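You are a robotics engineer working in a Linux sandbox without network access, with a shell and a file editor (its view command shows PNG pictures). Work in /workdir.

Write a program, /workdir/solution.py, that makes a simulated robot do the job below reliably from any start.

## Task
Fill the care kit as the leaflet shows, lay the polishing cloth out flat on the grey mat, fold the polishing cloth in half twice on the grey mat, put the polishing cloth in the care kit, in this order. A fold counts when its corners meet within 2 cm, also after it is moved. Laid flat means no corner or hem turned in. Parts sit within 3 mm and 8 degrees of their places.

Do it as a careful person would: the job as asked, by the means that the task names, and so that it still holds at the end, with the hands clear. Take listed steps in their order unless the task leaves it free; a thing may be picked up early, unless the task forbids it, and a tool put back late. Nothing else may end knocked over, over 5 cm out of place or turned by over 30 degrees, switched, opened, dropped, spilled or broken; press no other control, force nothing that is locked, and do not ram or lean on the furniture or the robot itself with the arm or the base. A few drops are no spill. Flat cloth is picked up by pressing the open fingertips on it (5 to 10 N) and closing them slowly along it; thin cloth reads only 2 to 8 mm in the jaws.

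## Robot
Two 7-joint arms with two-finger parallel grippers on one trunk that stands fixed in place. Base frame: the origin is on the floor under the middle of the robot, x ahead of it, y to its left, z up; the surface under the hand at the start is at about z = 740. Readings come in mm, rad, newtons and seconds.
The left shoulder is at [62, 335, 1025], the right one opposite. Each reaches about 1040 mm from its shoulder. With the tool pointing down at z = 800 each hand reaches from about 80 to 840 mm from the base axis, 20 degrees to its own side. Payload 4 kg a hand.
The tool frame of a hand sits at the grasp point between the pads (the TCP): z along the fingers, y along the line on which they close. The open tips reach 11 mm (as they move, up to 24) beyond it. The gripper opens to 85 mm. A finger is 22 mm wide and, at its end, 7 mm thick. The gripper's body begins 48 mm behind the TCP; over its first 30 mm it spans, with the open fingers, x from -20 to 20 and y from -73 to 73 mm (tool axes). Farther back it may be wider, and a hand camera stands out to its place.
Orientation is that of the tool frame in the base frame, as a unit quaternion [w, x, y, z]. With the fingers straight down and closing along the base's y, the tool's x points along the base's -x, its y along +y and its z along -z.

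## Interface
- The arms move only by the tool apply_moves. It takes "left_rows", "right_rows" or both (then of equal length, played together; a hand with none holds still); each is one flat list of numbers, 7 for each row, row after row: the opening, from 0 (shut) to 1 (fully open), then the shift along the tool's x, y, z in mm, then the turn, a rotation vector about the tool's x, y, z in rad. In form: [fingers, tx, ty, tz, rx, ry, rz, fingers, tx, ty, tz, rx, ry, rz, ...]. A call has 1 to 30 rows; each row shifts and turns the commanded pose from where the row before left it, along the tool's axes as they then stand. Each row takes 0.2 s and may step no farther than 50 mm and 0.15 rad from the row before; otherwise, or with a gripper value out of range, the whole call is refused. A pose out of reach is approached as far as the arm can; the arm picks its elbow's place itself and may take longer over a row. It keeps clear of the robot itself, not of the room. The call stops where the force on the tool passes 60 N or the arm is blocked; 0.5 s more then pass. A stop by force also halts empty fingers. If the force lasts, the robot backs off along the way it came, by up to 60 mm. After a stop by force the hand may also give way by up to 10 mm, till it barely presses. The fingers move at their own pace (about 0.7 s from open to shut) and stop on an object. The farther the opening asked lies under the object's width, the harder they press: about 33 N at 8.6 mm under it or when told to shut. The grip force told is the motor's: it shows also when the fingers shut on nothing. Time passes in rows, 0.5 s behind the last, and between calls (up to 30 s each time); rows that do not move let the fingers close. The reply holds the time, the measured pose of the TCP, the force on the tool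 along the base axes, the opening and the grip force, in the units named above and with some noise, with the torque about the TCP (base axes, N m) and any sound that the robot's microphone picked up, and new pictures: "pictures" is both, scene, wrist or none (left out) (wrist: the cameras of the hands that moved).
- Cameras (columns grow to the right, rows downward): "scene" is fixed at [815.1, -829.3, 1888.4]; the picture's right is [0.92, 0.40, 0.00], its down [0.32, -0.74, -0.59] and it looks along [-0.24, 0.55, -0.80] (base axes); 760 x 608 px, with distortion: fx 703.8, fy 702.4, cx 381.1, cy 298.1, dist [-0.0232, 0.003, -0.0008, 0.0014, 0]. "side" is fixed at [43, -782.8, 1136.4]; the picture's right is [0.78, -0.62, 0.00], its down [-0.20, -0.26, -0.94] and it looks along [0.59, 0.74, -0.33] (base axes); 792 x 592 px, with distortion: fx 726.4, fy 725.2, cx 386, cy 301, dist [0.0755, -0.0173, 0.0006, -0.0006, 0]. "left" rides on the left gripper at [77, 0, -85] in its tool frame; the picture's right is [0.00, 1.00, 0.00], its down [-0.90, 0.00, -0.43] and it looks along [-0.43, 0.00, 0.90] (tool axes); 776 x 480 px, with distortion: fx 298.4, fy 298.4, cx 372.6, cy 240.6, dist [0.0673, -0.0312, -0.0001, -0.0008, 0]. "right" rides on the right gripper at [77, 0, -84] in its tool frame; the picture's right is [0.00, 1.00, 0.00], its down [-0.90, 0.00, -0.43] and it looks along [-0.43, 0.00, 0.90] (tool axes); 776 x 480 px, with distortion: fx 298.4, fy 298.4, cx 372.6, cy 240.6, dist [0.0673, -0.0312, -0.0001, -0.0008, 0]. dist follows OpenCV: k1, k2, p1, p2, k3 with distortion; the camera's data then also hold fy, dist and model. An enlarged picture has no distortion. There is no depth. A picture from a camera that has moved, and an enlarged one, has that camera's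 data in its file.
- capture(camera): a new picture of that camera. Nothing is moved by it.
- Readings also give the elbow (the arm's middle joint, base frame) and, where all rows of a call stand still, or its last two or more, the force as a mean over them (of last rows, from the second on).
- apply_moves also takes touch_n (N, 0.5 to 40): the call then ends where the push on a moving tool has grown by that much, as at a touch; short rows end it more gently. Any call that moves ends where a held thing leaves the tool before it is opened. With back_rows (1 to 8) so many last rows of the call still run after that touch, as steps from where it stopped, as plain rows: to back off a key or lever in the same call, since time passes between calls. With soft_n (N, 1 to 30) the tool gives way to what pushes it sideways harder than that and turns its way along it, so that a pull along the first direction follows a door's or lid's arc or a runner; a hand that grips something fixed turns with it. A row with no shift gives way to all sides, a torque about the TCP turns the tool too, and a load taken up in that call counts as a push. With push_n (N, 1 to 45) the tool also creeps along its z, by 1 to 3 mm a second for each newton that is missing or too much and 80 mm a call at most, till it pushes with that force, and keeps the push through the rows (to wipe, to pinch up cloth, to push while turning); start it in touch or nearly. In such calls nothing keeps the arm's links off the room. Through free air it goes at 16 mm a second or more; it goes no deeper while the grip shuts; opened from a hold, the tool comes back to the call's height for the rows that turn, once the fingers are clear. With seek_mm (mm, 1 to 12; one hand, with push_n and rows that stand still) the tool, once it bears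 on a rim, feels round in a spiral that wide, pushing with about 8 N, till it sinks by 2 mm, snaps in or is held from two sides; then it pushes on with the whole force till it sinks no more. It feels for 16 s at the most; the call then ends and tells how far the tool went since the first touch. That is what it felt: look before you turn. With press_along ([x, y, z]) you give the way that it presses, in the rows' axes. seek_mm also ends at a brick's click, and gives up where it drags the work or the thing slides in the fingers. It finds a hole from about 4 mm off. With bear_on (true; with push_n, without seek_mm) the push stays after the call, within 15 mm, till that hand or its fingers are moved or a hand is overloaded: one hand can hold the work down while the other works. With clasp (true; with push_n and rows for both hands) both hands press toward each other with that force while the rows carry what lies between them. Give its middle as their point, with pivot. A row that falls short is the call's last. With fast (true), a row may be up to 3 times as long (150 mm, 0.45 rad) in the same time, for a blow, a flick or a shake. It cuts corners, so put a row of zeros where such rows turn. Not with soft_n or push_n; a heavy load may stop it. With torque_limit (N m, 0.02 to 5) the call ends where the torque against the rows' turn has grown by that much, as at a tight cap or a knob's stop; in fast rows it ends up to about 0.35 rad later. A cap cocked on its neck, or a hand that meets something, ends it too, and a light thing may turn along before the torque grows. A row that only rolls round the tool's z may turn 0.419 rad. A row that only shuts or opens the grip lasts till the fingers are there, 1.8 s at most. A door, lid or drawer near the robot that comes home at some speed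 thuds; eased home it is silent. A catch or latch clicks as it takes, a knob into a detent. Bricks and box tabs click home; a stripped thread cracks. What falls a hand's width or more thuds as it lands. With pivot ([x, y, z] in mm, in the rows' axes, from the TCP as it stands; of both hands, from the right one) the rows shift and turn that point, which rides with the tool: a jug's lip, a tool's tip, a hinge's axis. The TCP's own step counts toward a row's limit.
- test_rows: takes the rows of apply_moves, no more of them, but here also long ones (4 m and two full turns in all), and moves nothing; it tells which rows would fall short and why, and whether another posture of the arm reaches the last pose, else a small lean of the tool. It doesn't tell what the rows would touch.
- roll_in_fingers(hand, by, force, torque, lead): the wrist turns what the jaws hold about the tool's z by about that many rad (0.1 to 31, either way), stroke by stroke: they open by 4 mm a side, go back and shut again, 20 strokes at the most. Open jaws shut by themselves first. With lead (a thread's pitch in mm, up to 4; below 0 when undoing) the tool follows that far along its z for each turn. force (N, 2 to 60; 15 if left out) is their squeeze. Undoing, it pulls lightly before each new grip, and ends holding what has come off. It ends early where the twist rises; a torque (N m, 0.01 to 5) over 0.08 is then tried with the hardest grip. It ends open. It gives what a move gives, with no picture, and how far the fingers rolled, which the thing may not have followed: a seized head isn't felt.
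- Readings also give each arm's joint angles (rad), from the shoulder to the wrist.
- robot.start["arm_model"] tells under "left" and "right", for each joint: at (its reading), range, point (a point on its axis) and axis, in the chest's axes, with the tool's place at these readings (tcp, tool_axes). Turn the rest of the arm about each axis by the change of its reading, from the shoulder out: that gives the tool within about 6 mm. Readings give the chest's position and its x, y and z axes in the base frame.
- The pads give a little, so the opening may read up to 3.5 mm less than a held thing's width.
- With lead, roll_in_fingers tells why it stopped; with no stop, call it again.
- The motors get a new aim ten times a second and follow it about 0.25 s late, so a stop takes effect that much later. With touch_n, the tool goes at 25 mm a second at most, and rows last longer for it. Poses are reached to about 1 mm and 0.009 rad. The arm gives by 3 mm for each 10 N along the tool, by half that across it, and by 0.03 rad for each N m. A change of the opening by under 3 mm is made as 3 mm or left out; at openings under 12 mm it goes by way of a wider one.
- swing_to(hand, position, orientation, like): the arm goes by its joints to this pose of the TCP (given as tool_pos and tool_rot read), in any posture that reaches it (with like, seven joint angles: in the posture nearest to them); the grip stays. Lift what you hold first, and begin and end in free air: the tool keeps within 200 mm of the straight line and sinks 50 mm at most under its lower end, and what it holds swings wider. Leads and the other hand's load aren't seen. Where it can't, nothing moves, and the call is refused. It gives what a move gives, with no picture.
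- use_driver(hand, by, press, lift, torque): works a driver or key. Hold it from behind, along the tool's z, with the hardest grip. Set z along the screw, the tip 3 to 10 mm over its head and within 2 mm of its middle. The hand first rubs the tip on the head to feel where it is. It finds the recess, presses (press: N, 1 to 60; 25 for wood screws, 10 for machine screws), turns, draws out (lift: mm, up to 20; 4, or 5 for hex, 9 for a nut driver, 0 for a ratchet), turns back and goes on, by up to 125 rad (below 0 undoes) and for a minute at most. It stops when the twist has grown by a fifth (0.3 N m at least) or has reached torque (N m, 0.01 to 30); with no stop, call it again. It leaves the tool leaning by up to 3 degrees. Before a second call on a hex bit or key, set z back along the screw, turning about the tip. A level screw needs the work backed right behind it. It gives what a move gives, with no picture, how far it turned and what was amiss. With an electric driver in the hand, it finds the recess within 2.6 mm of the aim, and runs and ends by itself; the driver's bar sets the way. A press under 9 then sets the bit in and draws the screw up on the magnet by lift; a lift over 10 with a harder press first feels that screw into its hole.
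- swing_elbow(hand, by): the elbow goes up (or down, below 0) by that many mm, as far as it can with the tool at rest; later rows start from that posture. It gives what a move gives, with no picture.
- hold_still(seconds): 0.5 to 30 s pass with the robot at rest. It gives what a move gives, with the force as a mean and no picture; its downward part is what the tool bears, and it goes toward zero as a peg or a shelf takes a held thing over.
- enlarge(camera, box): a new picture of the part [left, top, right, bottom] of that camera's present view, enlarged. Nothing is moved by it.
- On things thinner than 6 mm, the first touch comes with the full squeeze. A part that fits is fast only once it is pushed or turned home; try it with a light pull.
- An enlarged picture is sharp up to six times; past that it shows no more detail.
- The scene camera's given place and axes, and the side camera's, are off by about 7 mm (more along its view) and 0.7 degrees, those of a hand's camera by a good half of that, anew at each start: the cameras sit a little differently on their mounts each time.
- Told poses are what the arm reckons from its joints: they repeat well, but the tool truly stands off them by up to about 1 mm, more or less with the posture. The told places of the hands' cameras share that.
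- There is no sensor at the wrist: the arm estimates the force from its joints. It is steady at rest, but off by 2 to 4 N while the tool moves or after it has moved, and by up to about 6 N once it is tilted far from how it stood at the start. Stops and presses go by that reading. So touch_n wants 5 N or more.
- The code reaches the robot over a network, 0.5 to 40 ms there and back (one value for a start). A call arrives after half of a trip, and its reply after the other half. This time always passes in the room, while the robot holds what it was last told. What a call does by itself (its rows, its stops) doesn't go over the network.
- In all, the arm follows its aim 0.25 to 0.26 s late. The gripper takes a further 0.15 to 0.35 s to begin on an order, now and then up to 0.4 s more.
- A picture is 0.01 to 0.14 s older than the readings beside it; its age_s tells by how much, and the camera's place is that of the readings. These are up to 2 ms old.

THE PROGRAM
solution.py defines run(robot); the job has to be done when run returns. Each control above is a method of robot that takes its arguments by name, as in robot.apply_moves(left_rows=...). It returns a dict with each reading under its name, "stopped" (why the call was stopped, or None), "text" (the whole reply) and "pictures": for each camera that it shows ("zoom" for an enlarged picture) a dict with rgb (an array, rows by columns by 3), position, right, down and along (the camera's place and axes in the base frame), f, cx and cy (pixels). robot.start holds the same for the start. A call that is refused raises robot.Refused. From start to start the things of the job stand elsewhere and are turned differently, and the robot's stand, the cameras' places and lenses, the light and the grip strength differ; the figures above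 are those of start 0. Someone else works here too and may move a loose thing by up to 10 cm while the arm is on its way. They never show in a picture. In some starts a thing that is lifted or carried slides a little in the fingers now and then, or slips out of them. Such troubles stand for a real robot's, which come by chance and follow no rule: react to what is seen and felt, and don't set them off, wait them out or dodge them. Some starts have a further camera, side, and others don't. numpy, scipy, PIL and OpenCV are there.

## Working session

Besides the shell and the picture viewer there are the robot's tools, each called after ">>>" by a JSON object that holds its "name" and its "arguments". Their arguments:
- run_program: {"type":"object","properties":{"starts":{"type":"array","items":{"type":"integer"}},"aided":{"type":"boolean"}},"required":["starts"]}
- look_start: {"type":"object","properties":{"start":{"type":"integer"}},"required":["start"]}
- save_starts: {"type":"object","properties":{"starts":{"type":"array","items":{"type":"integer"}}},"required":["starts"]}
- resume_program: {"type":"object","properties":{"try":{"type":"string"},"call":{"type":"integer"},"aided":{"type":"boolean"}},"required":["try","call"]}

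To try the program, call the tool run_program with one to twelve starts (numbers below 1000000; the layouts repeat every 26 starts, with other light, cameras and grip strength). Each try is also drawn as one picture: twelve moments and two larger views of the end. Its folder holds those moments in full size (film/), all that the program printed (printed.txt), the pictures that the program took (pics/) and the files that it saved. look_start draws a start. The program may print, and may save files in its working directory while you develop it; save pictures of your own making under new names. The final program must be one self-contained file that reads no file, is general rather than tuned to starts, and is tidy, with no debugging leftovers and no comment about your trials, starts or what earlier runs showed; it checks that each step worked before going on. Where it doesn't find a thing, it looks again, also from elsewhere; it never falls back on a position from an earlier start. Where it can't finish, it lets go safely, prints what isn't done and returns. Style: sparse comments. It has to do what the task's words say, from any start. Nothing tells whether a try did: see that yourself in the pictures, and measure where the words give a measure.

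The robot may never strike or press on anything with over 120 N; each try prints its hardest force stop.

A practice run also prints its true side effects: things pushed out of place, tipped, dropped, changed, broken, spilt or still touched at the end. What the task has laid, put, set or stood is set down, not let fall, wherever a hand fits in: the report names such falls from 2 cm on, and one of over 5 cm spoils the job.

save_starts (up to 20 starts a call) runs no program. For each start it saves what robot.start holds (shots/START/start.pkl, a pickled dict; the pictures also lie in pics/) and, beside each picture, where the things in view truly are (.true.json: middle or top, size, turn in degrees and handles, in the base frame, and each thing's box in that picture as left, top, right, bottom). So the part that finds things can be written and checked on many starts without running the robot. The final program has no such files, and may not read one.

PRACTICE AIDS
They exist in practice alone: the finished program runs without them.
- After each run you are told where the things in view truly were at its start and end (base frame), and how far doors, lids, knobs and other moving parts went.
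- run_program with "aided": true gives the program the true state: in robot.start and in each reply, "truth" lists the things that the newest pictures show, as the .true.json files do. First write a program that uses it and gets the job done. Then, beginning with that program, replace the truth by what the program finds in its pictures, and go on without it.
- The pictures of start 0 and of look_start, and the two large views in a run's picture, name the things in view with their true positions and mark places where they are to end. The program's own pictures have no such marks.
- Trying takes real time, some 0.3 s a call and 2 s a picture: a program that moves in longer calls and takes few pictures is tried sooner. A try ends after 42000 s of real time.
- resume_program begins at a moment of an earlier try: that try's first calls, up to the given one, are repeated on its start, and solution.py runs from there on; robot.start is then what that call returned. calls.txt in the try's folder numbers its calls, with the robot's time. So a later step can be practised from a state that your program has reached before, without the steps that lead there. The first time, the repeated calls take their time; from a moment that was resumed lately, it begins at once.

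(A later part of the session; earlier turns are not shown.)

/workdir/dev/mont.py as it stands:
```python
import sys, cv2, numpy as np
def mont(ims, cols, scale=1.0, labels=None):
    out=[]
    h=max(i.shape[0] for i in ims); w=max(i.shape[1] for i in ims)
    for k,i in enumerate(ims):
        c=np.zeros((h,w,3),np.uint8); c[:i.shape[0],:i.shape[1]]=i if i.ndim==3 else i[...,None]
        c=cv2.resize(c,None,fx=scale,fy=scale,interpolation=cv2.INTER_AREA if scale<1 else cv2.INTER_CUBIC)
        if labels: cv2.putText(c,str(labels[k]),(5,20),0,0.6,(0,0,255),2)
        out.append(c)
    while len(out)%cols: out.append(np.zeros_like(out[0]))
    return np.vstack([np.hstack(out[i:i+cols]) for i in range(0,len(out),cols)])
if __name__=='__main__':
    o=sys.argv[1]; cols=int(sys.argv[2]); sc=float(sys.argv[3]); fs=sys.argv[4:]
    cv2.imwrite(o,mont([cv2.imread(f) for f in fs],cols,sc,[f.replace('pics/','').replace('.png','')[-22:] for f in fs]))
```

View /workdir/view/a.png

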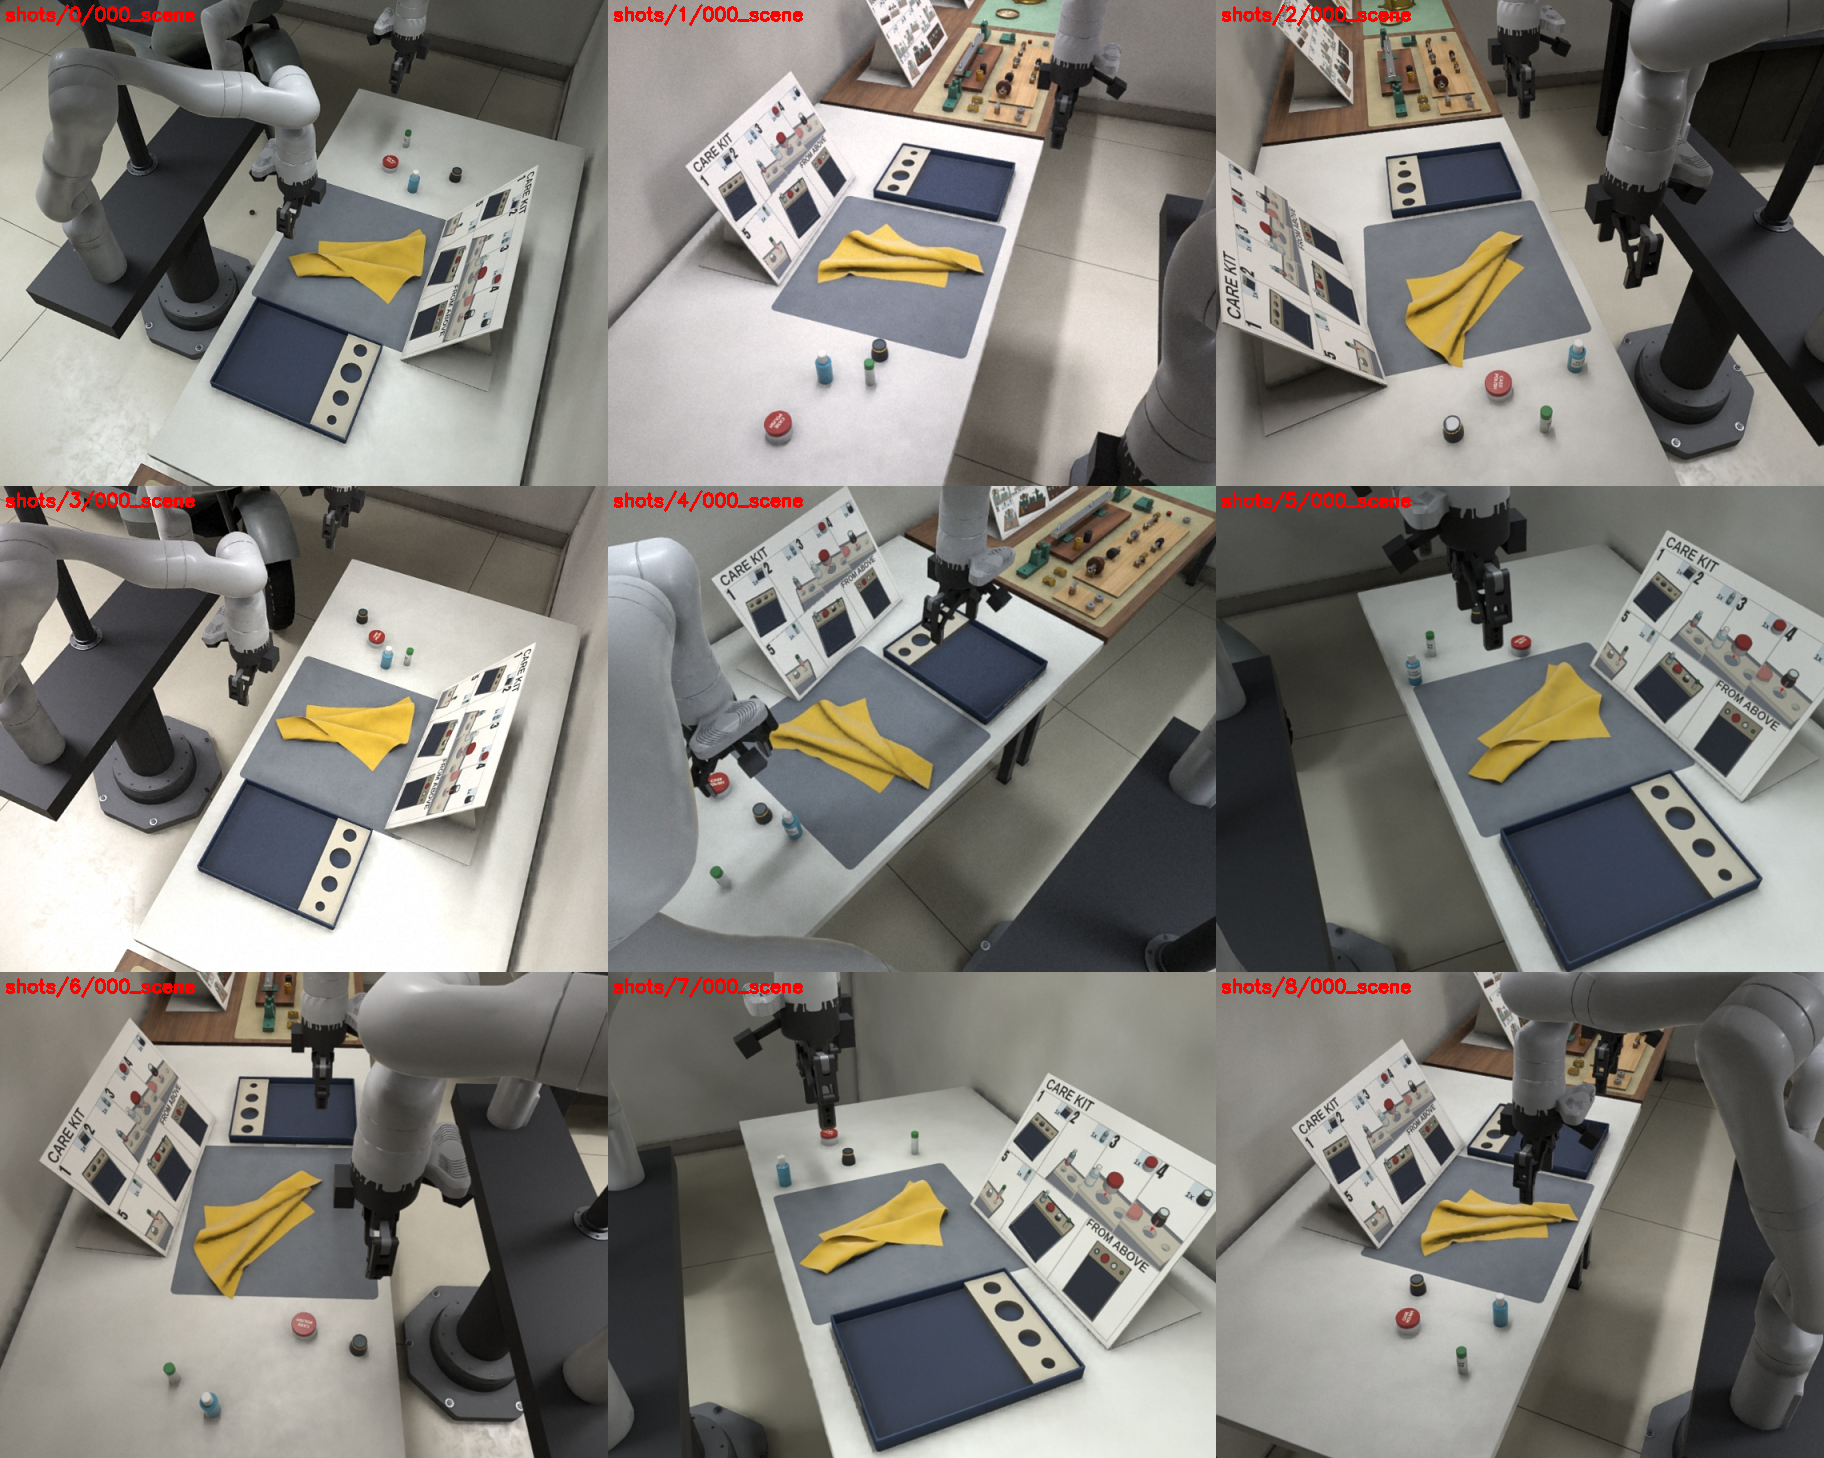

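View /workdir/view/b.png

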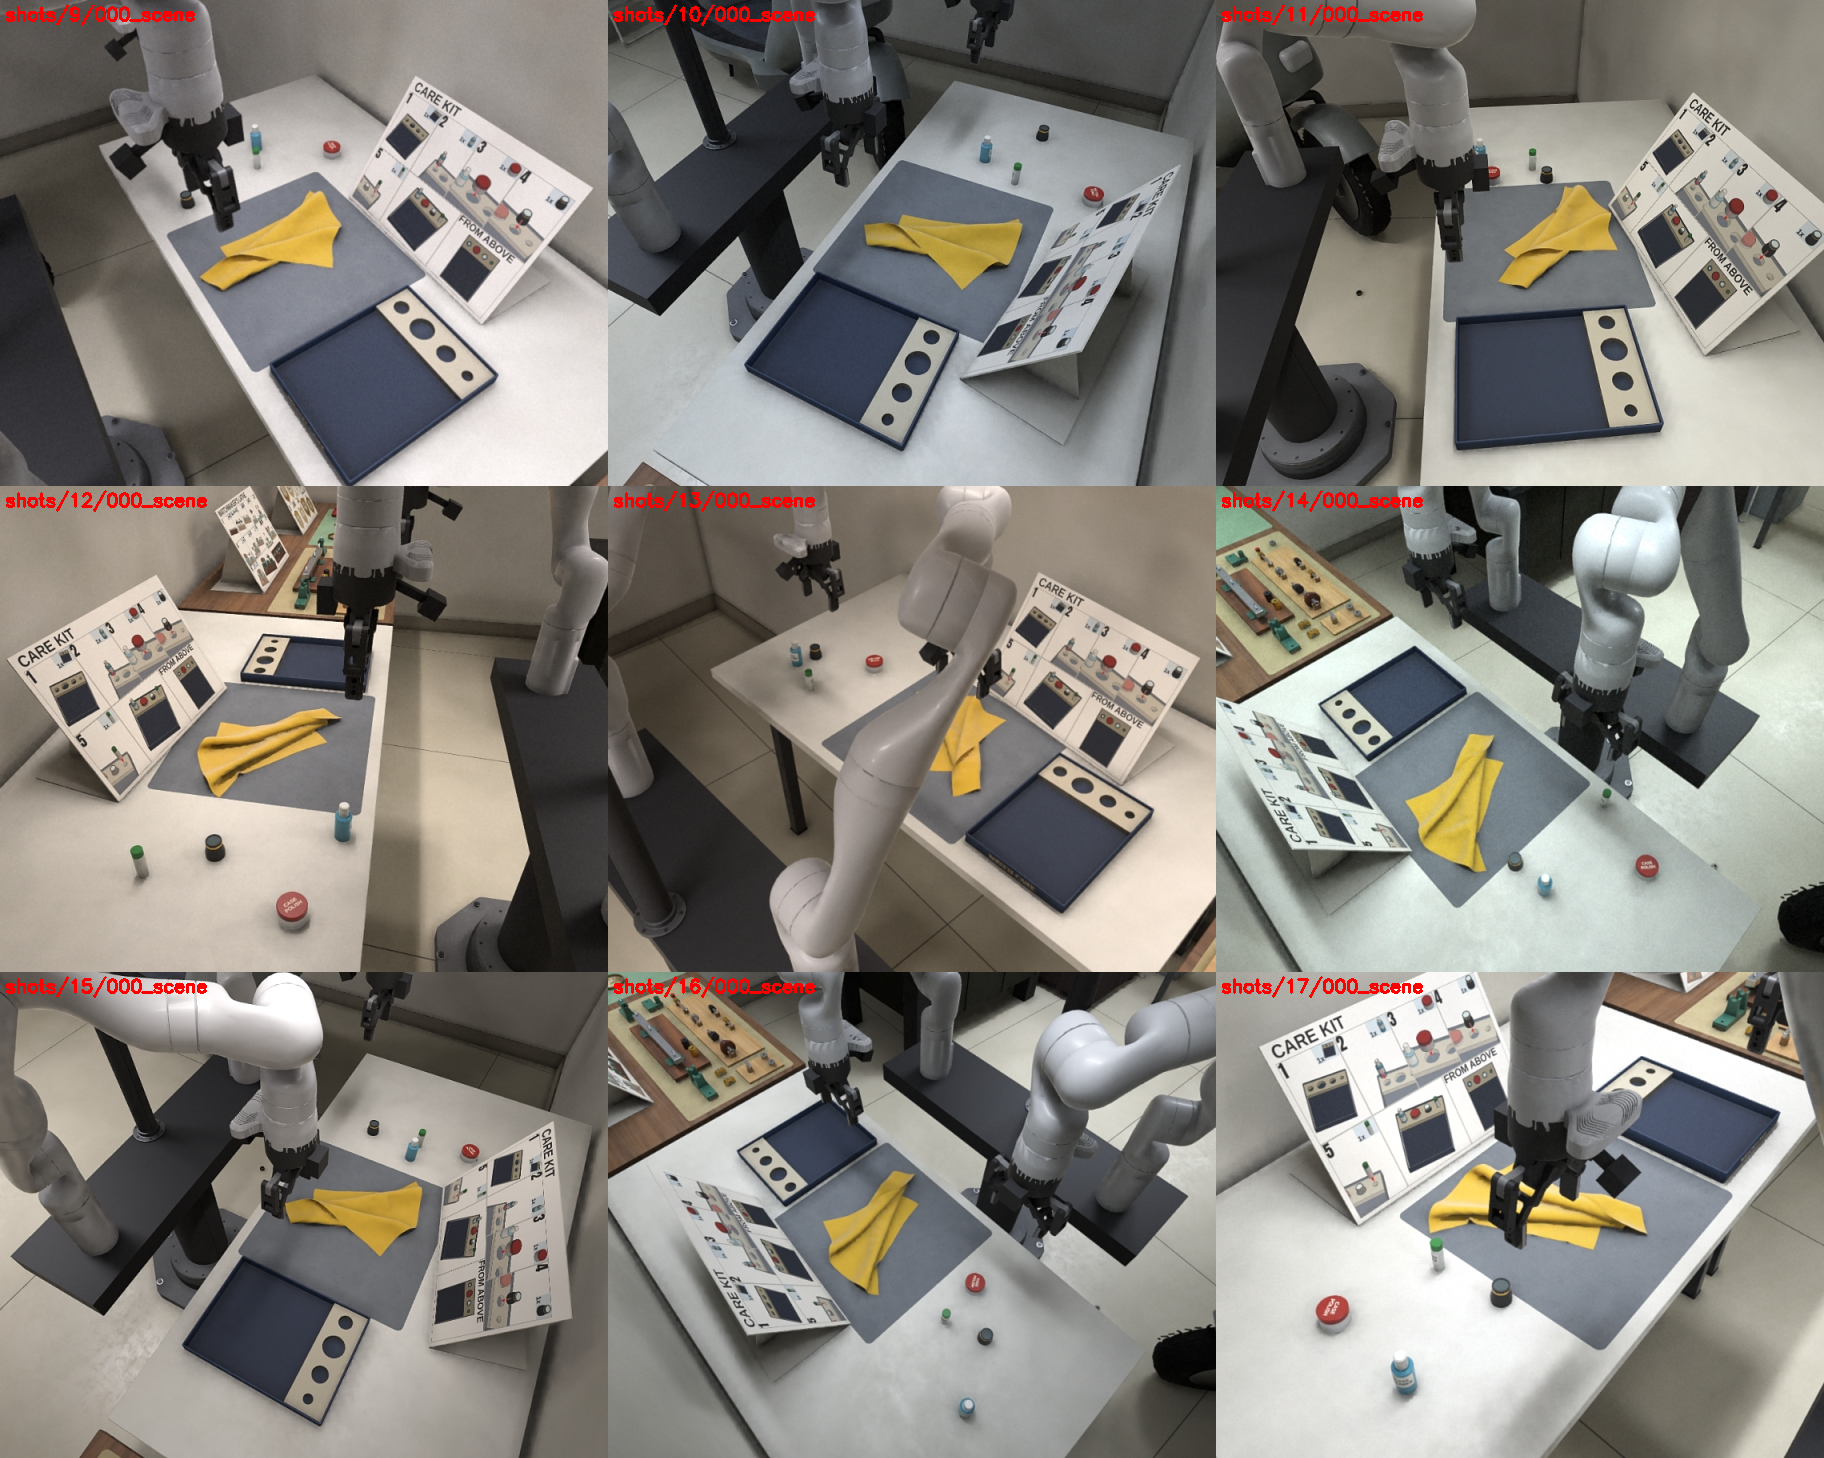

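View /workdir/view/c.png

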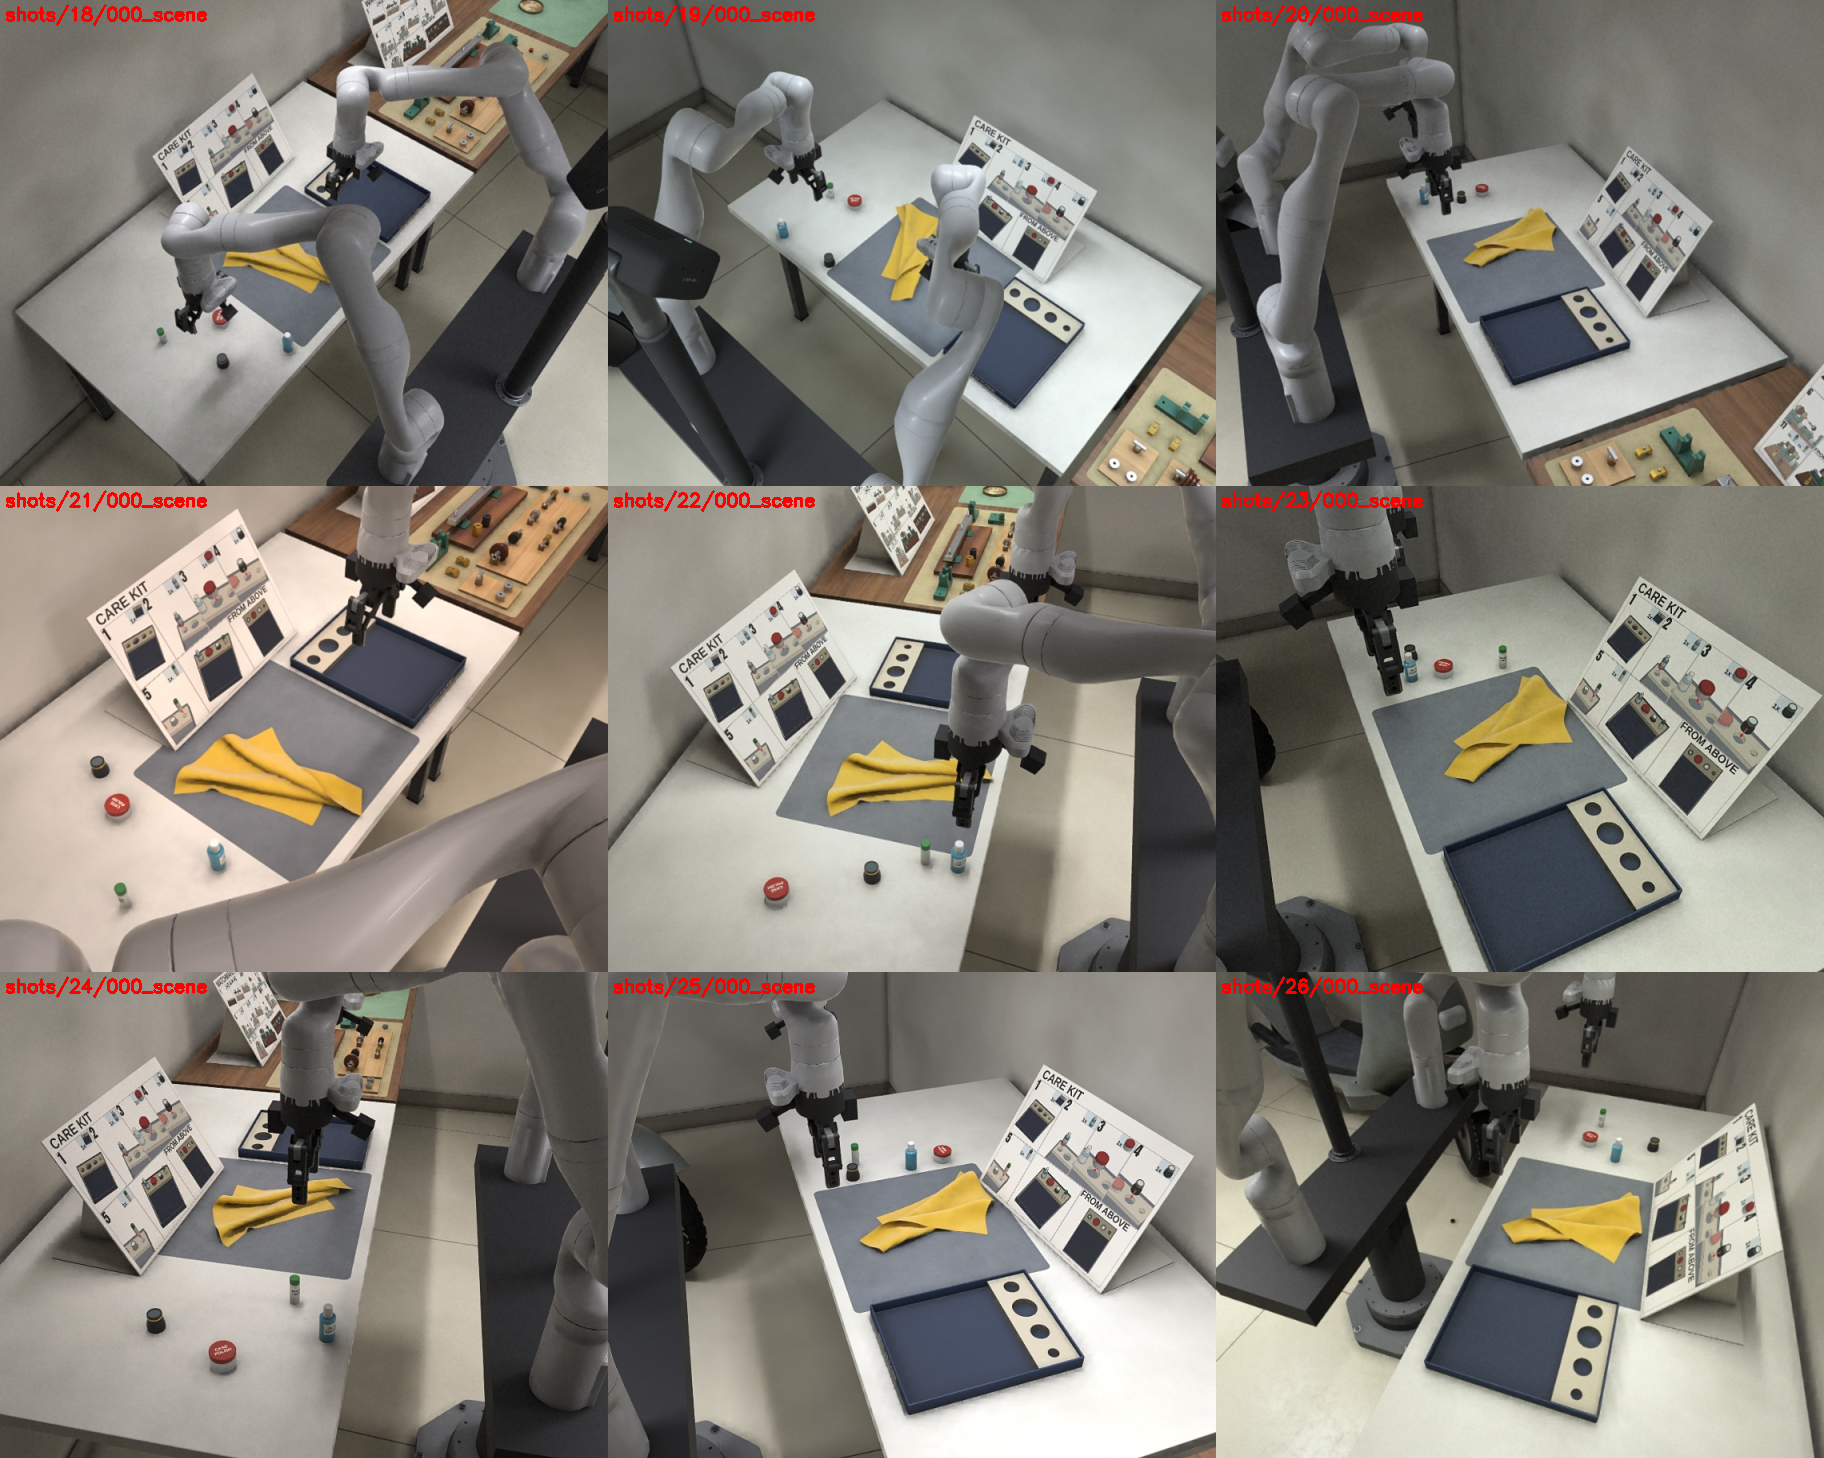

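```bash
cd /workdir; python3 -c "
import json,pickle,numpy as np
for s in range(28):
    T={}
    for c in ['scene','left','right','side']:
        for t in json.load(open(f'shots/{s}/pics/000_{c}.true.json'))['things']:
            T.setdefault(t['name']+('_top' if 'top' in t else ''),t)
    d=pickle.load(open(f'shots/{s}/start.pkl','rb'))
    print('==',s,list(d['pictures']),d['left_tool_pos'],d['right_tool_pos'], d['chest position'])
    o=[]
    for n,t in T.items():
        if 'cloth' in n and 'own_corners' in t: o.append(f\"cloth {t['lies_open']} top {t['top_z']}\")
        else: o.append(f\"{n} {[int(v) for v in t.get('centre',t.get('top'))]} {[int(v) for v in t['size']]} {int(t['yaw']) if min(t['size'])>60 or 'kit' in n else ''}\")
    print('; '.join(o))
" | sed 's/, /,/g'
```

```text
== 0 ['scene','right','left','side'] [566.0,336.8,979.5] [512.1,-180.6,992.1] [0.0,-0.1,1024.8]
link tube [605,358,769] [18,18,58] ; cleaner bottle [671,206,776] [28,28,72] ; polish tin [589,259,754] [44,44,29] ; black loupe [766,289,757] [32,32,34] ; cloth 0.44 top 772.0; grey mat_top [615,-60,740] [400,400] -90; care kit_top [557,-382,745] [216,220] -90; care kit [595,-382,753] [228,308,26] -90; care kit leaflet [884,-69,873] [420,193,265] -89
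== 1 ['scene','right','left','side'] [289.0,593.7,1079.1] [438.2,-142.1,1049.1] [0.0,-0.2,1024.7]
link tube [663,289,769] [18,18,58] ; cleaner bottle [741,306,776] [28,28,72] ; polish tin [769,427,754] [44,44,29] ; black loupe [667,229,757] [32,32,34] ; cloth 0.44 top 772.0; grey mat_top [715,-10,740] [400,400] -90; care kit_top [657,-332,745] [216,220] -90
== 2 ['scene','right','left','side'] [482.8,248.9,998.2] [515.1,-173.3,1021.8] [0.0,0.0,1024.8]
link tube [605,343,769] [18,18,58] ; cleaner bottle [523,251,776] [28,28,72] ; polish tin [660,263,754] [44,44,29] ; black loupe [743,316,757] [32,32,34] ; cloth 0.44 top 772.0; grey mat_top [665,-10,740] [400,400] -90; care kit_top [607,-332,745] [216,220] -90; care kit [645,-332,753] [228,308,26] -90
== 3 ['scene','right','left','side'] [523.7,347.2,1023.9] [529.6,-121.8,993.9] [0.2,-0.0,1024.7]
link tube [771,270,769] [18,18,58] ; cleaner bottle [721,241,776] [28,28,72] ; polish tin [671,306,754] [44,44,29] ; black loupe [607,369,757] [32,32,34] ; cloth 0.44 top 771.0; grey mat_top [715,-10,740] [400,400] -90; care kit_top [657,-332,745] [216,220] -90; care kit [695,-332,753] [228,308,26] -90
== 4 ['scene','right','left','side'] [556.2,290.3,977.8] [524.1,-143.2,982.7] [-0.1,-0.1,1024.8]
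link tube [554,398,769] [18,18,58] ; cleaner bottle [542,258,776] [28,28,72] ; polish tin [718,300,754] [44,44,29] ; black loupe [609,278,757] [32,32,34] ; cloth 0.45 top 771.0; grey mat_top [615,40,740] [400,400] -90; care kit_top [557,-282,745] [216,220] -90; care kit [595,-282,753] [228,308,26] -90; care kit leaflet [915,-130,873] [420,193,265] -79
== 5 ['scene','right','left','side'] [471.9,269.4,1031.8] [446.4,-107.3,1097.5] [-0.1,-0.3,1024.8]
link tube [484,324,769] [18,18,58] ; cleaner bottle [427,252,776] [28,28,72] ; polish tin [663,262,754] [44,44,29] ; black loupe [620,413,757] [32,32,34] ; cloth 0.44 top 771.0; grey mat_top [615,40,740] [400,400] -90; care kit_top [557,-282,745] [216,220] -90; care kit [595,-282,753] [228,308,26] -90
== 6 ['scene','right','left','side'] [469.6,273.4,1068.5] [533.7,-104.2,1003.2] [0.1,-0.3,1024.7]
link tube [772,351,769] [18,18,58] ; cleaner bottle [702,399,776] [28,28,72] ; polish tin [556,255,754] [44,44,29] ; black loupe [458,287,757] [32,32,34] ; cloth 0.44 top 768.0; grey mat_top [615,-10,740] [400,400] -90; care kit_top [557,-332,745] [216,220] -90; care kit [595,-332,753] [228,308,26] -90; care kit leaflet [911,-109,873] [420,193,265] -96
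== 7 ['scene','right','left','side'] [517.0,167.9,1009.1] [430.0,-164.4,1060.9] [0.1,-0.0,1024.7]
link tube [718,203,769] [18,18,58] ; cleaner bottle [400,178,776] [28,28,72] ; polish tin [541,337,754] [44,44,29] ; black loupe [557,218,757] [32,32,34] ; cloth 0.44 top 772.0; grey mat_top [565,-60,740] [400,400] -90; care kit_top [507,-382,745] [216,220] -90; care kit [545,-382,753] [228,308,26] -90
== 8 ['scene','right','left','side'] [472.8,267.7,1055.0] [449.6,-91.9,1056.1] [-0.1,0.0,1024.7]
link tube [545,432,769] [18,18,58] ; cleaner bottle [523,307,776] [28,28,72] ; polish tin [677,376,754] [44,44,29] ; black loupe [703,288,757] [32,32,34] ; cloth 0.44 top 767.0; grey mat_top [665,40,740] [400,400] -90; care kit_top [607,-282,745] [216,220] -90; care kit [645,-282,753] [228,308,26] -90
== 9 ['scene','right','left','side'] [523.8,238.0,1012.1] [420.9,-185.4,1078.3] [-0.0,-0.1,1024.8]
link tube [697,231,769] [18,18,58] ; cleaner bottle [735,301,776] [28,28,72] ; polish tin [883,173,754] [44,44,29] ; black loupe [496,199,757] [32,32,34] ; cloth 0.44 top 771.0; grey mat_top [615,-60,740] [400,400] -90; care kit_top [557,-382,745] [216,220] -90; care kit [595,-382,753] [228,308,26] -90
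== 10 ['scene','right','left','side'] [552.2,296.8,989.0] [510.2,-185.9,1003.2] [-0.0,0.2,1024.8]
link tube [706,179,769] [18,18,58] ; cleaner bottle [610,230,776] [28,28,72] ; polish tin [886,196,754] [44,44,29] ; black loupe [714,382,757] [32,32,34] ; cloth 0.44 top 770.0; grey mat_top [615,-60,740] [400,400] -90; care kit_top [557,-382,745] [216,220] -90; care kit [595,-382,753] [228,308,26] -90; care kit leaflet [909,-153,873] [420,193,265] -99
== 11 ['scene','right','left','side'] [476.7,260.9,1035.6] [510.5,-183.9,982.0] [0.1,0.2,1025.0]
link tube [680,305,769] [18,18,58] ; cleaner bottle [550,344,776] [28,28,72] ; polish tin [574,265,754] [44,44,29] ; black loupe [710,255,757] [32,32,34] ; cloth 0.44 top 772.0; grey mat_top [665,40,740] [400,400] -90; care kit_top [607,-282,745] [216,220] -90; care kit [645,-282,753] [228,308,26] -90
== 12 ['scene','right','left','side'] [483.7,247.8,1057.0] [445.3,-112.6,1086.3] [-0.0,0.1,1024.8]
link tube [784,376,769] [18,18,58] ; cleaner bottle [491,241,776] [28,28,72] ; polish tin [543,407,754] [44,44,29] ; black loupe [687,317,757] [32,32,34] ; cloth 0.44 top 771.0; grey mat_top [665,-10,740] [400,400] -90; care kit_top [607,-332,745] [216,220] -90
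== 13 ['scene','right','left','side'] [568.1,287.6,983.6] [514.1,-176.1,1042.9] [-0.2,-0.2,1024.9]
link tube [520,302,769] [18,18,58] ; cleaner bottle [560,407,776] [28,28,72] ; polish tin [687,252,754] [44,44,29] ; black loupe [614,398,757] [32,32,34] ; cloth 0.43 top 772.0; grey mat_top [615,-60,740] [400,400] -90; care kit_top [557,-382,745] [216,220] -90; care kit [595,-382,753] [228,308,26] -90; care kit leaflet [895,-210,873] [420,193,265] -96
== 14 ['scene','right','left','side'] [480.5,331.9,1079.5] [454.3,-71.0,1076.0] [-0.1,0.1,1024.8]
link tube [388,343,769] [18,18,58] ; cleaner bottle [617,380,776] [28,28,72] ; polish tin [444,495,754] [44,44,29] ; black loupe [621,303,757] [32,32,34] ; cloth 0.44 top 770.0; grey mat_top [565,90,740] [400,400] -90; care kit_top [507,-232,745] [216,220] -90; care kit [545,-232,753] [228,308,26] -90
== 15 ['scene','right','left','side'] [456.2,296.0,1049.7] [509.1,-190.8,1043.8] [-0.1,0.1,1024.7]
link tube [622,295,769] [18,18,58] ; cleaner bottle [617,244,776] [28,28,72] ; polish tin [752,318,754] [44,44,29] ; black loupe [493,286,757] [32,32,34] ; cloth 0.45 top 772.0; grey mat_top [565,-10,740] [400,400] -90; care kit_top [507,-332,745] [216,220] -90; care kit [545,-332,753] [228,308,26] -90
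== 16 ['scene','right','left','side'] [472.7,267.7,1048.5] [514.9,-172.2,994.8] [0.1,0.1,1024.8]
link tube [608,262,769] [18,18,58] ; cleaner bottle [705,413,776] [28,28,72] ; polish tin [504,251,754] [44,44,29] ; black loupe [573,346,757] [32,32,34] ; cloth 0.44 top 771.0; grey mat_top [565,-10,740] [400,400] -90; care kit_top [507,-332,745] [216,220] -90; care kit [545,-332,753] [228,308,26] -90; care kit leaflet [845,-88,873] [420,193,265] -94
== 17 ['scene','right','left','side'] [491.5,231.1,992.6] [428.7,-166.4,1060.7] [-0.0,-0.1,1024.7]
link tube [686,222,769] [18,18,58] ; cleaner bottle [581,389,776] [28,28,72] ; polish tin [730,382,754] [44,44,29] ; black loupe [576,208,757] [32,32,34] ; cloth 0.44 top 771.0; grey mat_top [615,-10,740] [400,400] -90; care kit_top [557,-332,745] [216,220] -90; care kit [595,-332,753] [228,308,26] -90
== 18 ['scene','right','left','side'] [551.6,407.7,986.7] [537.4,-80.0,1001.8] [-0.0,0.1,1024.8]
link tube [707,453,769] [18,18,58] ; cleaner bottle [446,264,776] [28,28,72] ; polish tin [632,316,754] [44,44,29] ; black loupe [545,402,757] [32,32,34] ; cloth 0.44 top 771.0; grey mat_top [615,40,740] [400,400] -90; care kit_top [557,-282,745] [216,220] -90; care kit [595,-282,753] [228,308,26] -90; care kit leaflet [951,-50,873] [420,193,265] -87
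== 19 ['scene','right','left','side'] [507.3,368.7,999.4] [536.1,-88.6,1001.0] [-0.1,-0.0,1024.9]
link tube [679,487,769] [18,18,58] ; cleaner bottle [479,480,776] [28,28,72] ; polish tin [703,408,754] [44,44,29] ; black loupe [498,306,757] [32,32,34] ; cloth 0.44 top 770.0; grey mat_top [665,90,740] [400,400] -90; care kit_top [607,-232,745] [216,220] -90; care kit [645,-232,753] [228,308,26] -90
== 20 ['scene','right','left','side'] [516.7,355.1,988.9] [448.7,-99.4,1053.1] [-0.0,-0.0,1024.7]
link tube [552,446,769] [18,18,58] ; cleaner bottle [521,393,776] [28,28,72] ; polish tin [713,370,754] [44,44,29] ; black loupe [636,355,757] [32,32,34] ; cloth 0.44 top 771.0; grey mat_top [665,-10,740] [400,400] -90; care kit_top [607,-332,745] [216,220] -90; care kit [645,-332,753] [228,308,26] -90
== 21 ['scene','right','left','side'] [291.7,590.4,1085.1] [519.8,-156.0,1015.4] [0.0,-0.0,1024.8]
link tube [628,377,769] [18,18,58] ; cleaner bottle [556,235,776] [28,28,72] ; polish tin [767,262,754] [44,44,29] ; black loupe [863,220,757] [32,32,34] ; cloth 0.44 top 772.0; grey mat_top [615,-10,740] [400,400] -90; care kit_top [557,-332,745] [216,220] -90; care kit [595,-332,753] [228,308,26] -90; care kit leaflet [886,-103,873] [420,193,265] -88
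== 22 ['scene','right','left','side'] [462.1,286.5,1014.5] [445.8,-113.3,1044.0] [-0.1,-0.0,1024.9]
link tube [545,220,769] [18,18,58] ; cleaner bottle [485,217,776] [28,28,72] ; polish tin [779,361,754] [44,44,29] ; black loupe [630,279,757] [32,32,34] ; cloth 0.44 top 771.0; grey mat_top [665,-10,740] [400,400] -90; care kit_top [607,-332,745] [216,220] -90; care kit [645,-332,753] [228,308,26] -90
== 23 ['scene','right','left','side'] [516.5,168.9,1010.7] [418.6,-190.0,1082.5] [0.1,-0.0,1024.8]
link tube [739,166,769] [18,18,58] ; cleaner bottle [528,210,776] [28,28,72] ; polish tin [603,198,754] [44,44,29] ; black loupe [549,289,757] [32,32,34] ; cloth 0.45 top 772.0; grey mat_top [615,-60,740] [400,400] -90; care kit_top [557,-382,745] [216,220] -90; care kit [595,-382,753] [228,308,26] -90
== 24 ['scene','right','left','side'] [480.9,253.5,1020.1] [524.6,-141.7,1034.2] [-0.1,0.1,1024.7]
link tube [504,219,769] [18,18,58] ; cleaner bottle [433,295,776] [28,28,72] ; polish tin [588,384,754] [44,44,29] ; black loupe [723,331,757] [32,32,34] ; cloth 0.43 top 770.0; grey mat_top [615,-60,740] [400,400] -90; care kit_top [557,-382,745] [216,220] -90; care kit [595,-382,753] [228,308,26] -90; care kit leaflet [880,-6,873] [420,193,265] -95
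== 25 ['scene','right','left','side'] [515.5,354.2,986.4] [448.6,-102.1,1033.1] [0.1,-0.0,1024.5]
link tube [586,319,769] [18,18,58] ; cleaner bottle [710,265,776] [28,28,72] ; polish tin [794,277,754] [44,44,29] ; black loupe [566,267,757] [32,32,34] ; cloth 0.44 top 771.0; grey mat_top [665,40,740] [400,400] -90; care kit_top [607,-282,745] [216,220] -90; care kit [645,-282,753] [228,308,26] -90
== 26 ['scene','right','left','side'] [552.2,297.8,983.3] [500.2,-212.0,1028.4] [0.1,0.0,1024.8]
link tube [605,358,769] [18,18,58] ; cleaner bottle [671,206,776] [28,28,72] ; polish tin [589,259,754] [44,44,29] ; black loupe [766,289,757] [32,32,34] ; cloth 0.44 top 772.0; grey mat_top [615,-60,740] [400,400] -90; care kit_top [557,-382,745] [216,220] -90; care kit [595,-382,753] [228,308,26] -90
== 27 ['scene','right','left','side'] [484.6,246.0,1074.1] [514.0,-175.7,1044.8] [-0.1,-0.0,1024.7]
link tube [663,289,769] [18,18,58] ; cleaner bottle [741,306,776] [28,28,72] ; polish tin [769,427,754] [44,44,29] ; black loupe [667,229,757] [32,32,34] ; cloth 0.44 top 772.0; grey mat_top [715,-10,740] [400,400] -90; care kit_top [657,-332,745] [216,220] -90; care kit [695,-332,753] [228,308,26] -90
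```

```bash
cd /workdir; cat > dev/truth.py <<'E'
import json,pickle,numpy as np
def truth(s):
    T={}
    for c in ['scene','left','right','side']:
        try: L=json.load(open(f'/workdir/shots/{s}/pics/000_{c}.true.json'))['things']
        except FileNotFoundError: continue
        for t in L: T.setdefault(t['name']+('_top' if 'top' in t else ''),t)
    return T
def start(s): return pickle.load(open(f'/workdir/shots/{s}/start.pkl','rb'))
E
cd dev; python3 -c "
from truth import *
for s in range(40):
    T=truth(s); m=np.array(T['grey mat_top']['top'])
    c=T['polishing cloth']; d=start(s)
    print(s,(np.array(c['own_corners'])-m).astype(int).tolist(), [(k,p['rgb'].shape[:2],int(p['f'])) for k,p in d['pictures'].items()], d['scene' if 0 else 'pictures']['scene']['position'].astype(int))
"; cd ..; python3 dev/mont.py view/a.png 2 1.0 shots/{2,5,7,12,17,23}/pics/000_side.png;  python3 dev/mont.py view/b.png 2 1.0 shots/{2,5,7,12,17,23}/pics/000_right.png
```

```text
0 [[-109, 10, 1], [-158, -70, 9], [109, -97, 1], [113, 144, 2]] [('scene', (608, 760), 703), ('right', (480, 776), 298), ('left', (480, 776), 298), ('side', (592, 792), 726)] [ 815 -829 1888]
1 [[-115, 34, 1], [-184, -27, 8], [68, -124, 1], [138, 104, 1]] [('scene', (608, 760), 743), ('right', (480, 776), 298), ('left', (480, 776), 298), ('side', (592, 792), 793)] [ 397  863 1609]
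2 [[-120, 14, 1], [-141, -75, 8], [120, -12, 1], [45, 216, 2]] [('scene', (608, 760), 596), ('right', (480, 776), 298), ('left', (480, 776), 298), ('side', (592, 792), 793)] [ 737  651 1460]
3 [[-133, 50, 1], [-184, -26, 9], [82, -63, 1], [94, 179, 2]] [('scene', (608, 760), 713), ('right', (480, 776), 298), ('left', (480, 776), 298), ('side', (592, 792), 763)] [ 895 -730 1923]
4 [[-127, 56, 1], [-191, -10, 9], [68, -89, 1], [121, 144, 2]] [('scene', (608, 760), 608), ('right', (480, 776), 298), ('left', (480, 776), 298), ('side', (592, 792), 745)] [ 114  392 1565]
5 [[-131, 9, 1], [-176, -70, 8], [94, -83, 1], [84, 158, 2]] [('scene', (608, 760), 713), ('right', (480, 776), 298), ('left', (480, 776), 298), ('side', (592, 792), 737)] [ 260 -655 1466]
6 [[-76, -5, 1], [-93, -93, 5], [166, -14, 1], [78, 208, 1]] [('scene', (608, 760), 600), ('right', (480, 776), 298), ('left', (480, 776), 298), ('side', (592, 792), 733)] [ 551  617 1573]
7 [[-139, 30, 1], [-191, -43, 2], [70, -91, 1], [95, 148, 2]] [('scene', (608, 760), 661), ('right', (480, 776), 298), ('left', (480, 776), 298), ('side', (592, 792), 770)] [ 299 -833 1356]
8 [[-152, 16, 1], [-200, -58, 3], [69, -82, 1], [69, 158, 2]] [('scene', (608, 760), 804), ('right', (480, 776), 298), ('left', (480, 776), 298), ('side', (592, 792), 793)] [ 225 1033 1658]
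9 [[-116, 98, 1], [-189, 41, 8], [50, -81, 1], [142, 144, 2]] [('scene', (608, 760), 609), ('right', (480, 776), 298), ('left', (480, 776), 298), ('side', (592, 792), 738)] [ 269 -650 1506]
10 [[-103, 27, 1], [-163, -44, 6], [98, -108, 1], [137, 128, 1]] [('scene', (608, 760), 600), ('right', (480, 776), 298), ('left', (480, 776), 298), ('side', (592, 792), 769)] [ 872 -697 1510]
11 [[-76, -23, 1], [-94, -110, 2], [161, -47, 1], [85, 184, 2]] [('scene', (608, 760), 590), ('right', (480, 776), 298), ('left', (480, 776), 298), ('side', (592, 792), 747)] [ 556 -695 1448]
12 [[-112, 0, 1], [-135, -88, 6], [127, -31, 1], [55, 200, 2]] [('scene', (608, 760), 641), ('right', (480, 776), 298), ('left', (480, 776), 298), ('side', (592, 792), 793)] [ 446  847 1392]
13 [[-87, -32, 1], [-106, -118, 1], [154, -49, 1], [78, 172, 1]] [('scene', (608, 760), 804), ('right', (480, 776), 298), ('left', (480, 776), 298), ('side', (592, 792), 728)] [-168 -727 1743]
14 [[-94, 17, 1], [-132, -57, 2], [132, -63, 2], [108, 182, 3]] [('scene', (608, 760), 569), ('right', (480, 776), 298), ('left', (480, 776), 298), ('side', (592, 792), 793)] [ 829  552 1635]
15 [[-124, 45, 1], [-170, -30, 2], [94, -57, 1], [93, 186, 2]] [('scene', (608, 760), 552), ('right', (480, 776), 298), ('left', (480, 776), 298), ('side', (592, 792), 761)] [ 722 -562 1630]
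16 [[-122, 13, 1], [-177, -60, 7], [88, -111, 1], [111, 129, 2]] [('scene', (608, 760), 527), ('right', (480, 776), 298), ('left', (480, 776), 298), ('side', (592, 792), 793)] [ 852  423 1656]
17 [[-86, 56, 1], [-136, -22, 5], [132, -47, 1], [130, 193, 2]] [('scene', (608, 760), 780), ('right', (480, 776), 298), ('left', (480, 776), 298), ('side', (592, 792), 696)] [ 218  608 1477]
18 [[-111, 59, 1], [-175, -6, 10], [83, -88, 1], [136, 148, 2]] [('scene', (608, 760), 804), ('right', (480, 776), 298), ('left', (480, 776), 298), ('side', (592, 792), 793)] [ -78  812 2225]
19 [[-100, 78, 1], [-144, 1, 4], [123, -16, 1], [117, 225, 2]] [('scene', (608, 760), 804), ('right', (480, 776), 298), ('left', (480, 776), 298), ('side', (592, 792), 793)] [-173 -598 2208]
20 [[-74, 124, 1], [-130, 52, 7], [133, -3, 1], [161, 237, 2]] [('scene', (608, 760), 804), ('right', (480, 776), 298), ('left', (480, 776), 298), ('side', (592, 792), 793)] [  129 -1367  1861]
21 [[-143, 90, 1], [-203, 23, 3], [56, -48, 1], [101, 187, 2]] [('scene', (608, 760), 804), ('right', (480, 776), 298), ('left', (480, 776), 298), ('side', (592, 792), 793)] [ 124  580 1724]
22 [[-149, 68, 1], [-207, -3, 8], [56, -64, 1], [89, 174, 1]] [('scene', (608, 760), 804), ('right', (480, 776), 298), ('left', (480, 776), 298), ('side', (592, 792), 703)] [ 370  928 1716]
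23 [[-69, 37, 1], [-116, -40, 1], [151, -66, 1], [151, 175, 2]] [('scene', (608, 760), 639), ('right', (480, 776), 298), ('left', (480, 776), 298), ('side', (592, 792), 790)] [ 345 -741 1471]
24 [[-136, -32, 1], [-168, -115, 6], [100, -83, 1], [53, 150, 2]] [('scene', (608, 760), 804), ('right', (480, 776), 298), ('left', (480, 776), 298), ('side', (592, 792), 778)] [ 325 1079 1531]
25 [[-87, 63, 1], [-143, -9, 8], [120, -66, 1], [152, 173, 2]] [('scene', (608, 760), 804), ('right', (480, 776), 298), ('left', (480, 776), 298), ('side', (592, 792), 793)] [ 320 -967 1606]
26 [[-109, 10, 1], [-158, -70, 9], [109, -97, 1], [113, 144, 2]] [('scene', (608, 760), 532), ('right', (480, 776), 298), ('left', (480, 776), 298), ('side', (592, 792), 793)] [ 691 -771 1478]
27 [[-115, 34, 1], [-184, -27, 8], [68, -124, 1], [138, 104, 1]] [('scene', (608, 760), 586), ('right', (480, 776), 298), ('left', (480, 776), 298), ('side', (592, 792), 793)] [ 478  572 1629]
28 [[-120, 14, 1], [-141, -74, 8], [120, -12, 1], [45, 216, 2]] [('scene', (608, 760), 575), ('right', (480, 776), 298), ('left', (480, 776), 298), ('side', (592, 792), 731)] [ 632 -794 1388]
29 [[-133, 50, 1], [-184, -26, 9], [82, -63, 1], [94, 179, 2]] [('scene', (608, 760), 585), ('right', (480, 776), 298), ('left', (480, 776), 298), ('side', (592, 792), 683)] [ 437  679 1435]
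30 [[-127, 56, 1], [-191, -10, 9], [68, -89, 1], [121, 144, 2]] [('scene', (608, 760), 578), ('right', (480, 776), 298), ('left', (480, 776), 298), ('side', (592, 792), 731)] [ 529 -635 1520]
31 [[-131, 9, 1], [-176, -70, 8], [94, -83, 1], [84, 158, 2]] [('scene', (608, 760), 804), ('right', (480, 776), 298), ('left', (480, 776), 298), ('side', (592, 792), 793)] [  51  651 1368]
32 [[-76, -5, 1], [-93, -94, 5], [165, -15, 1], [78, 208, 1]] [('scene', (608, 760), 750), ('right', (480, 776), 298), ('left', (480, 776), 298), ('side', (592, 792), 793)] [ 687  984 1510]
33 [[-139, 30, 1], [-191, -43, 2], [70, -91, 1], [95, 148, 2]] [('scene', (608, 760), 742), ('right', (480, 776), 298), ('left', (480, 776), 298), ('side', (592, 792), 784)] [ 175 -750 1415]
34 [[-152, 16, 1], [-200, -58, 3], [69, -82, 1], [69, 158, 2]] [('scene', (608, 760), 583), ('right', (480, 776), 298), ('left', (480, 776), 298), ('side', (592, 792), 793)] [1009 -567 1522]
35 [[-116, 98, 1], [-189, 41, 8], [50, -81, 1], [142, 144, 2]] [('scene', (608, 760), 583), ('right', (480, 776), 298), ('left', (480, 776), 298), ('side', (592, 792), 793)] [ 893 -702 1481]
36 [[-103, 27, 1], [-163, -44, 6], [98, -108, 1], [137, 128, 1]] [('scene', (608, 760), 623), ('right', (480, 776), 298), ('left', (480, 776), 298), ('side', (592, 792), 793)] [ 786 -838 1350]
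37 [[-76, -23, 1], [-94, -110, 2], [161, -46, 1], [85, 184, 2]] [('scene', (608, 760), 590), ('right', (480, 776), 298), ('left', (480, 776), 298), ('side', (592, 792), 793)] [ 509 -547 1590]
38 [[-112, 0, 1], [-135, -88, 6], [127, -31, 1], [55, 200, 2]] [('scene', (608, 760), 804), ('right', (480, 776), 298), ('left', (480, 776), 298), ('side', (592, 792), 793)] [ 356  952 1817]
39 [[-87, -32, 1], [-106, -118, 1], [154, -49, 1], [78, 172, 1]] [('scene', (608, 760), 568), ('right', (480, 776), 298), ('left', (480, 776), 298), ('side', (592, 792), 793)] [ 718  675 1511]
```

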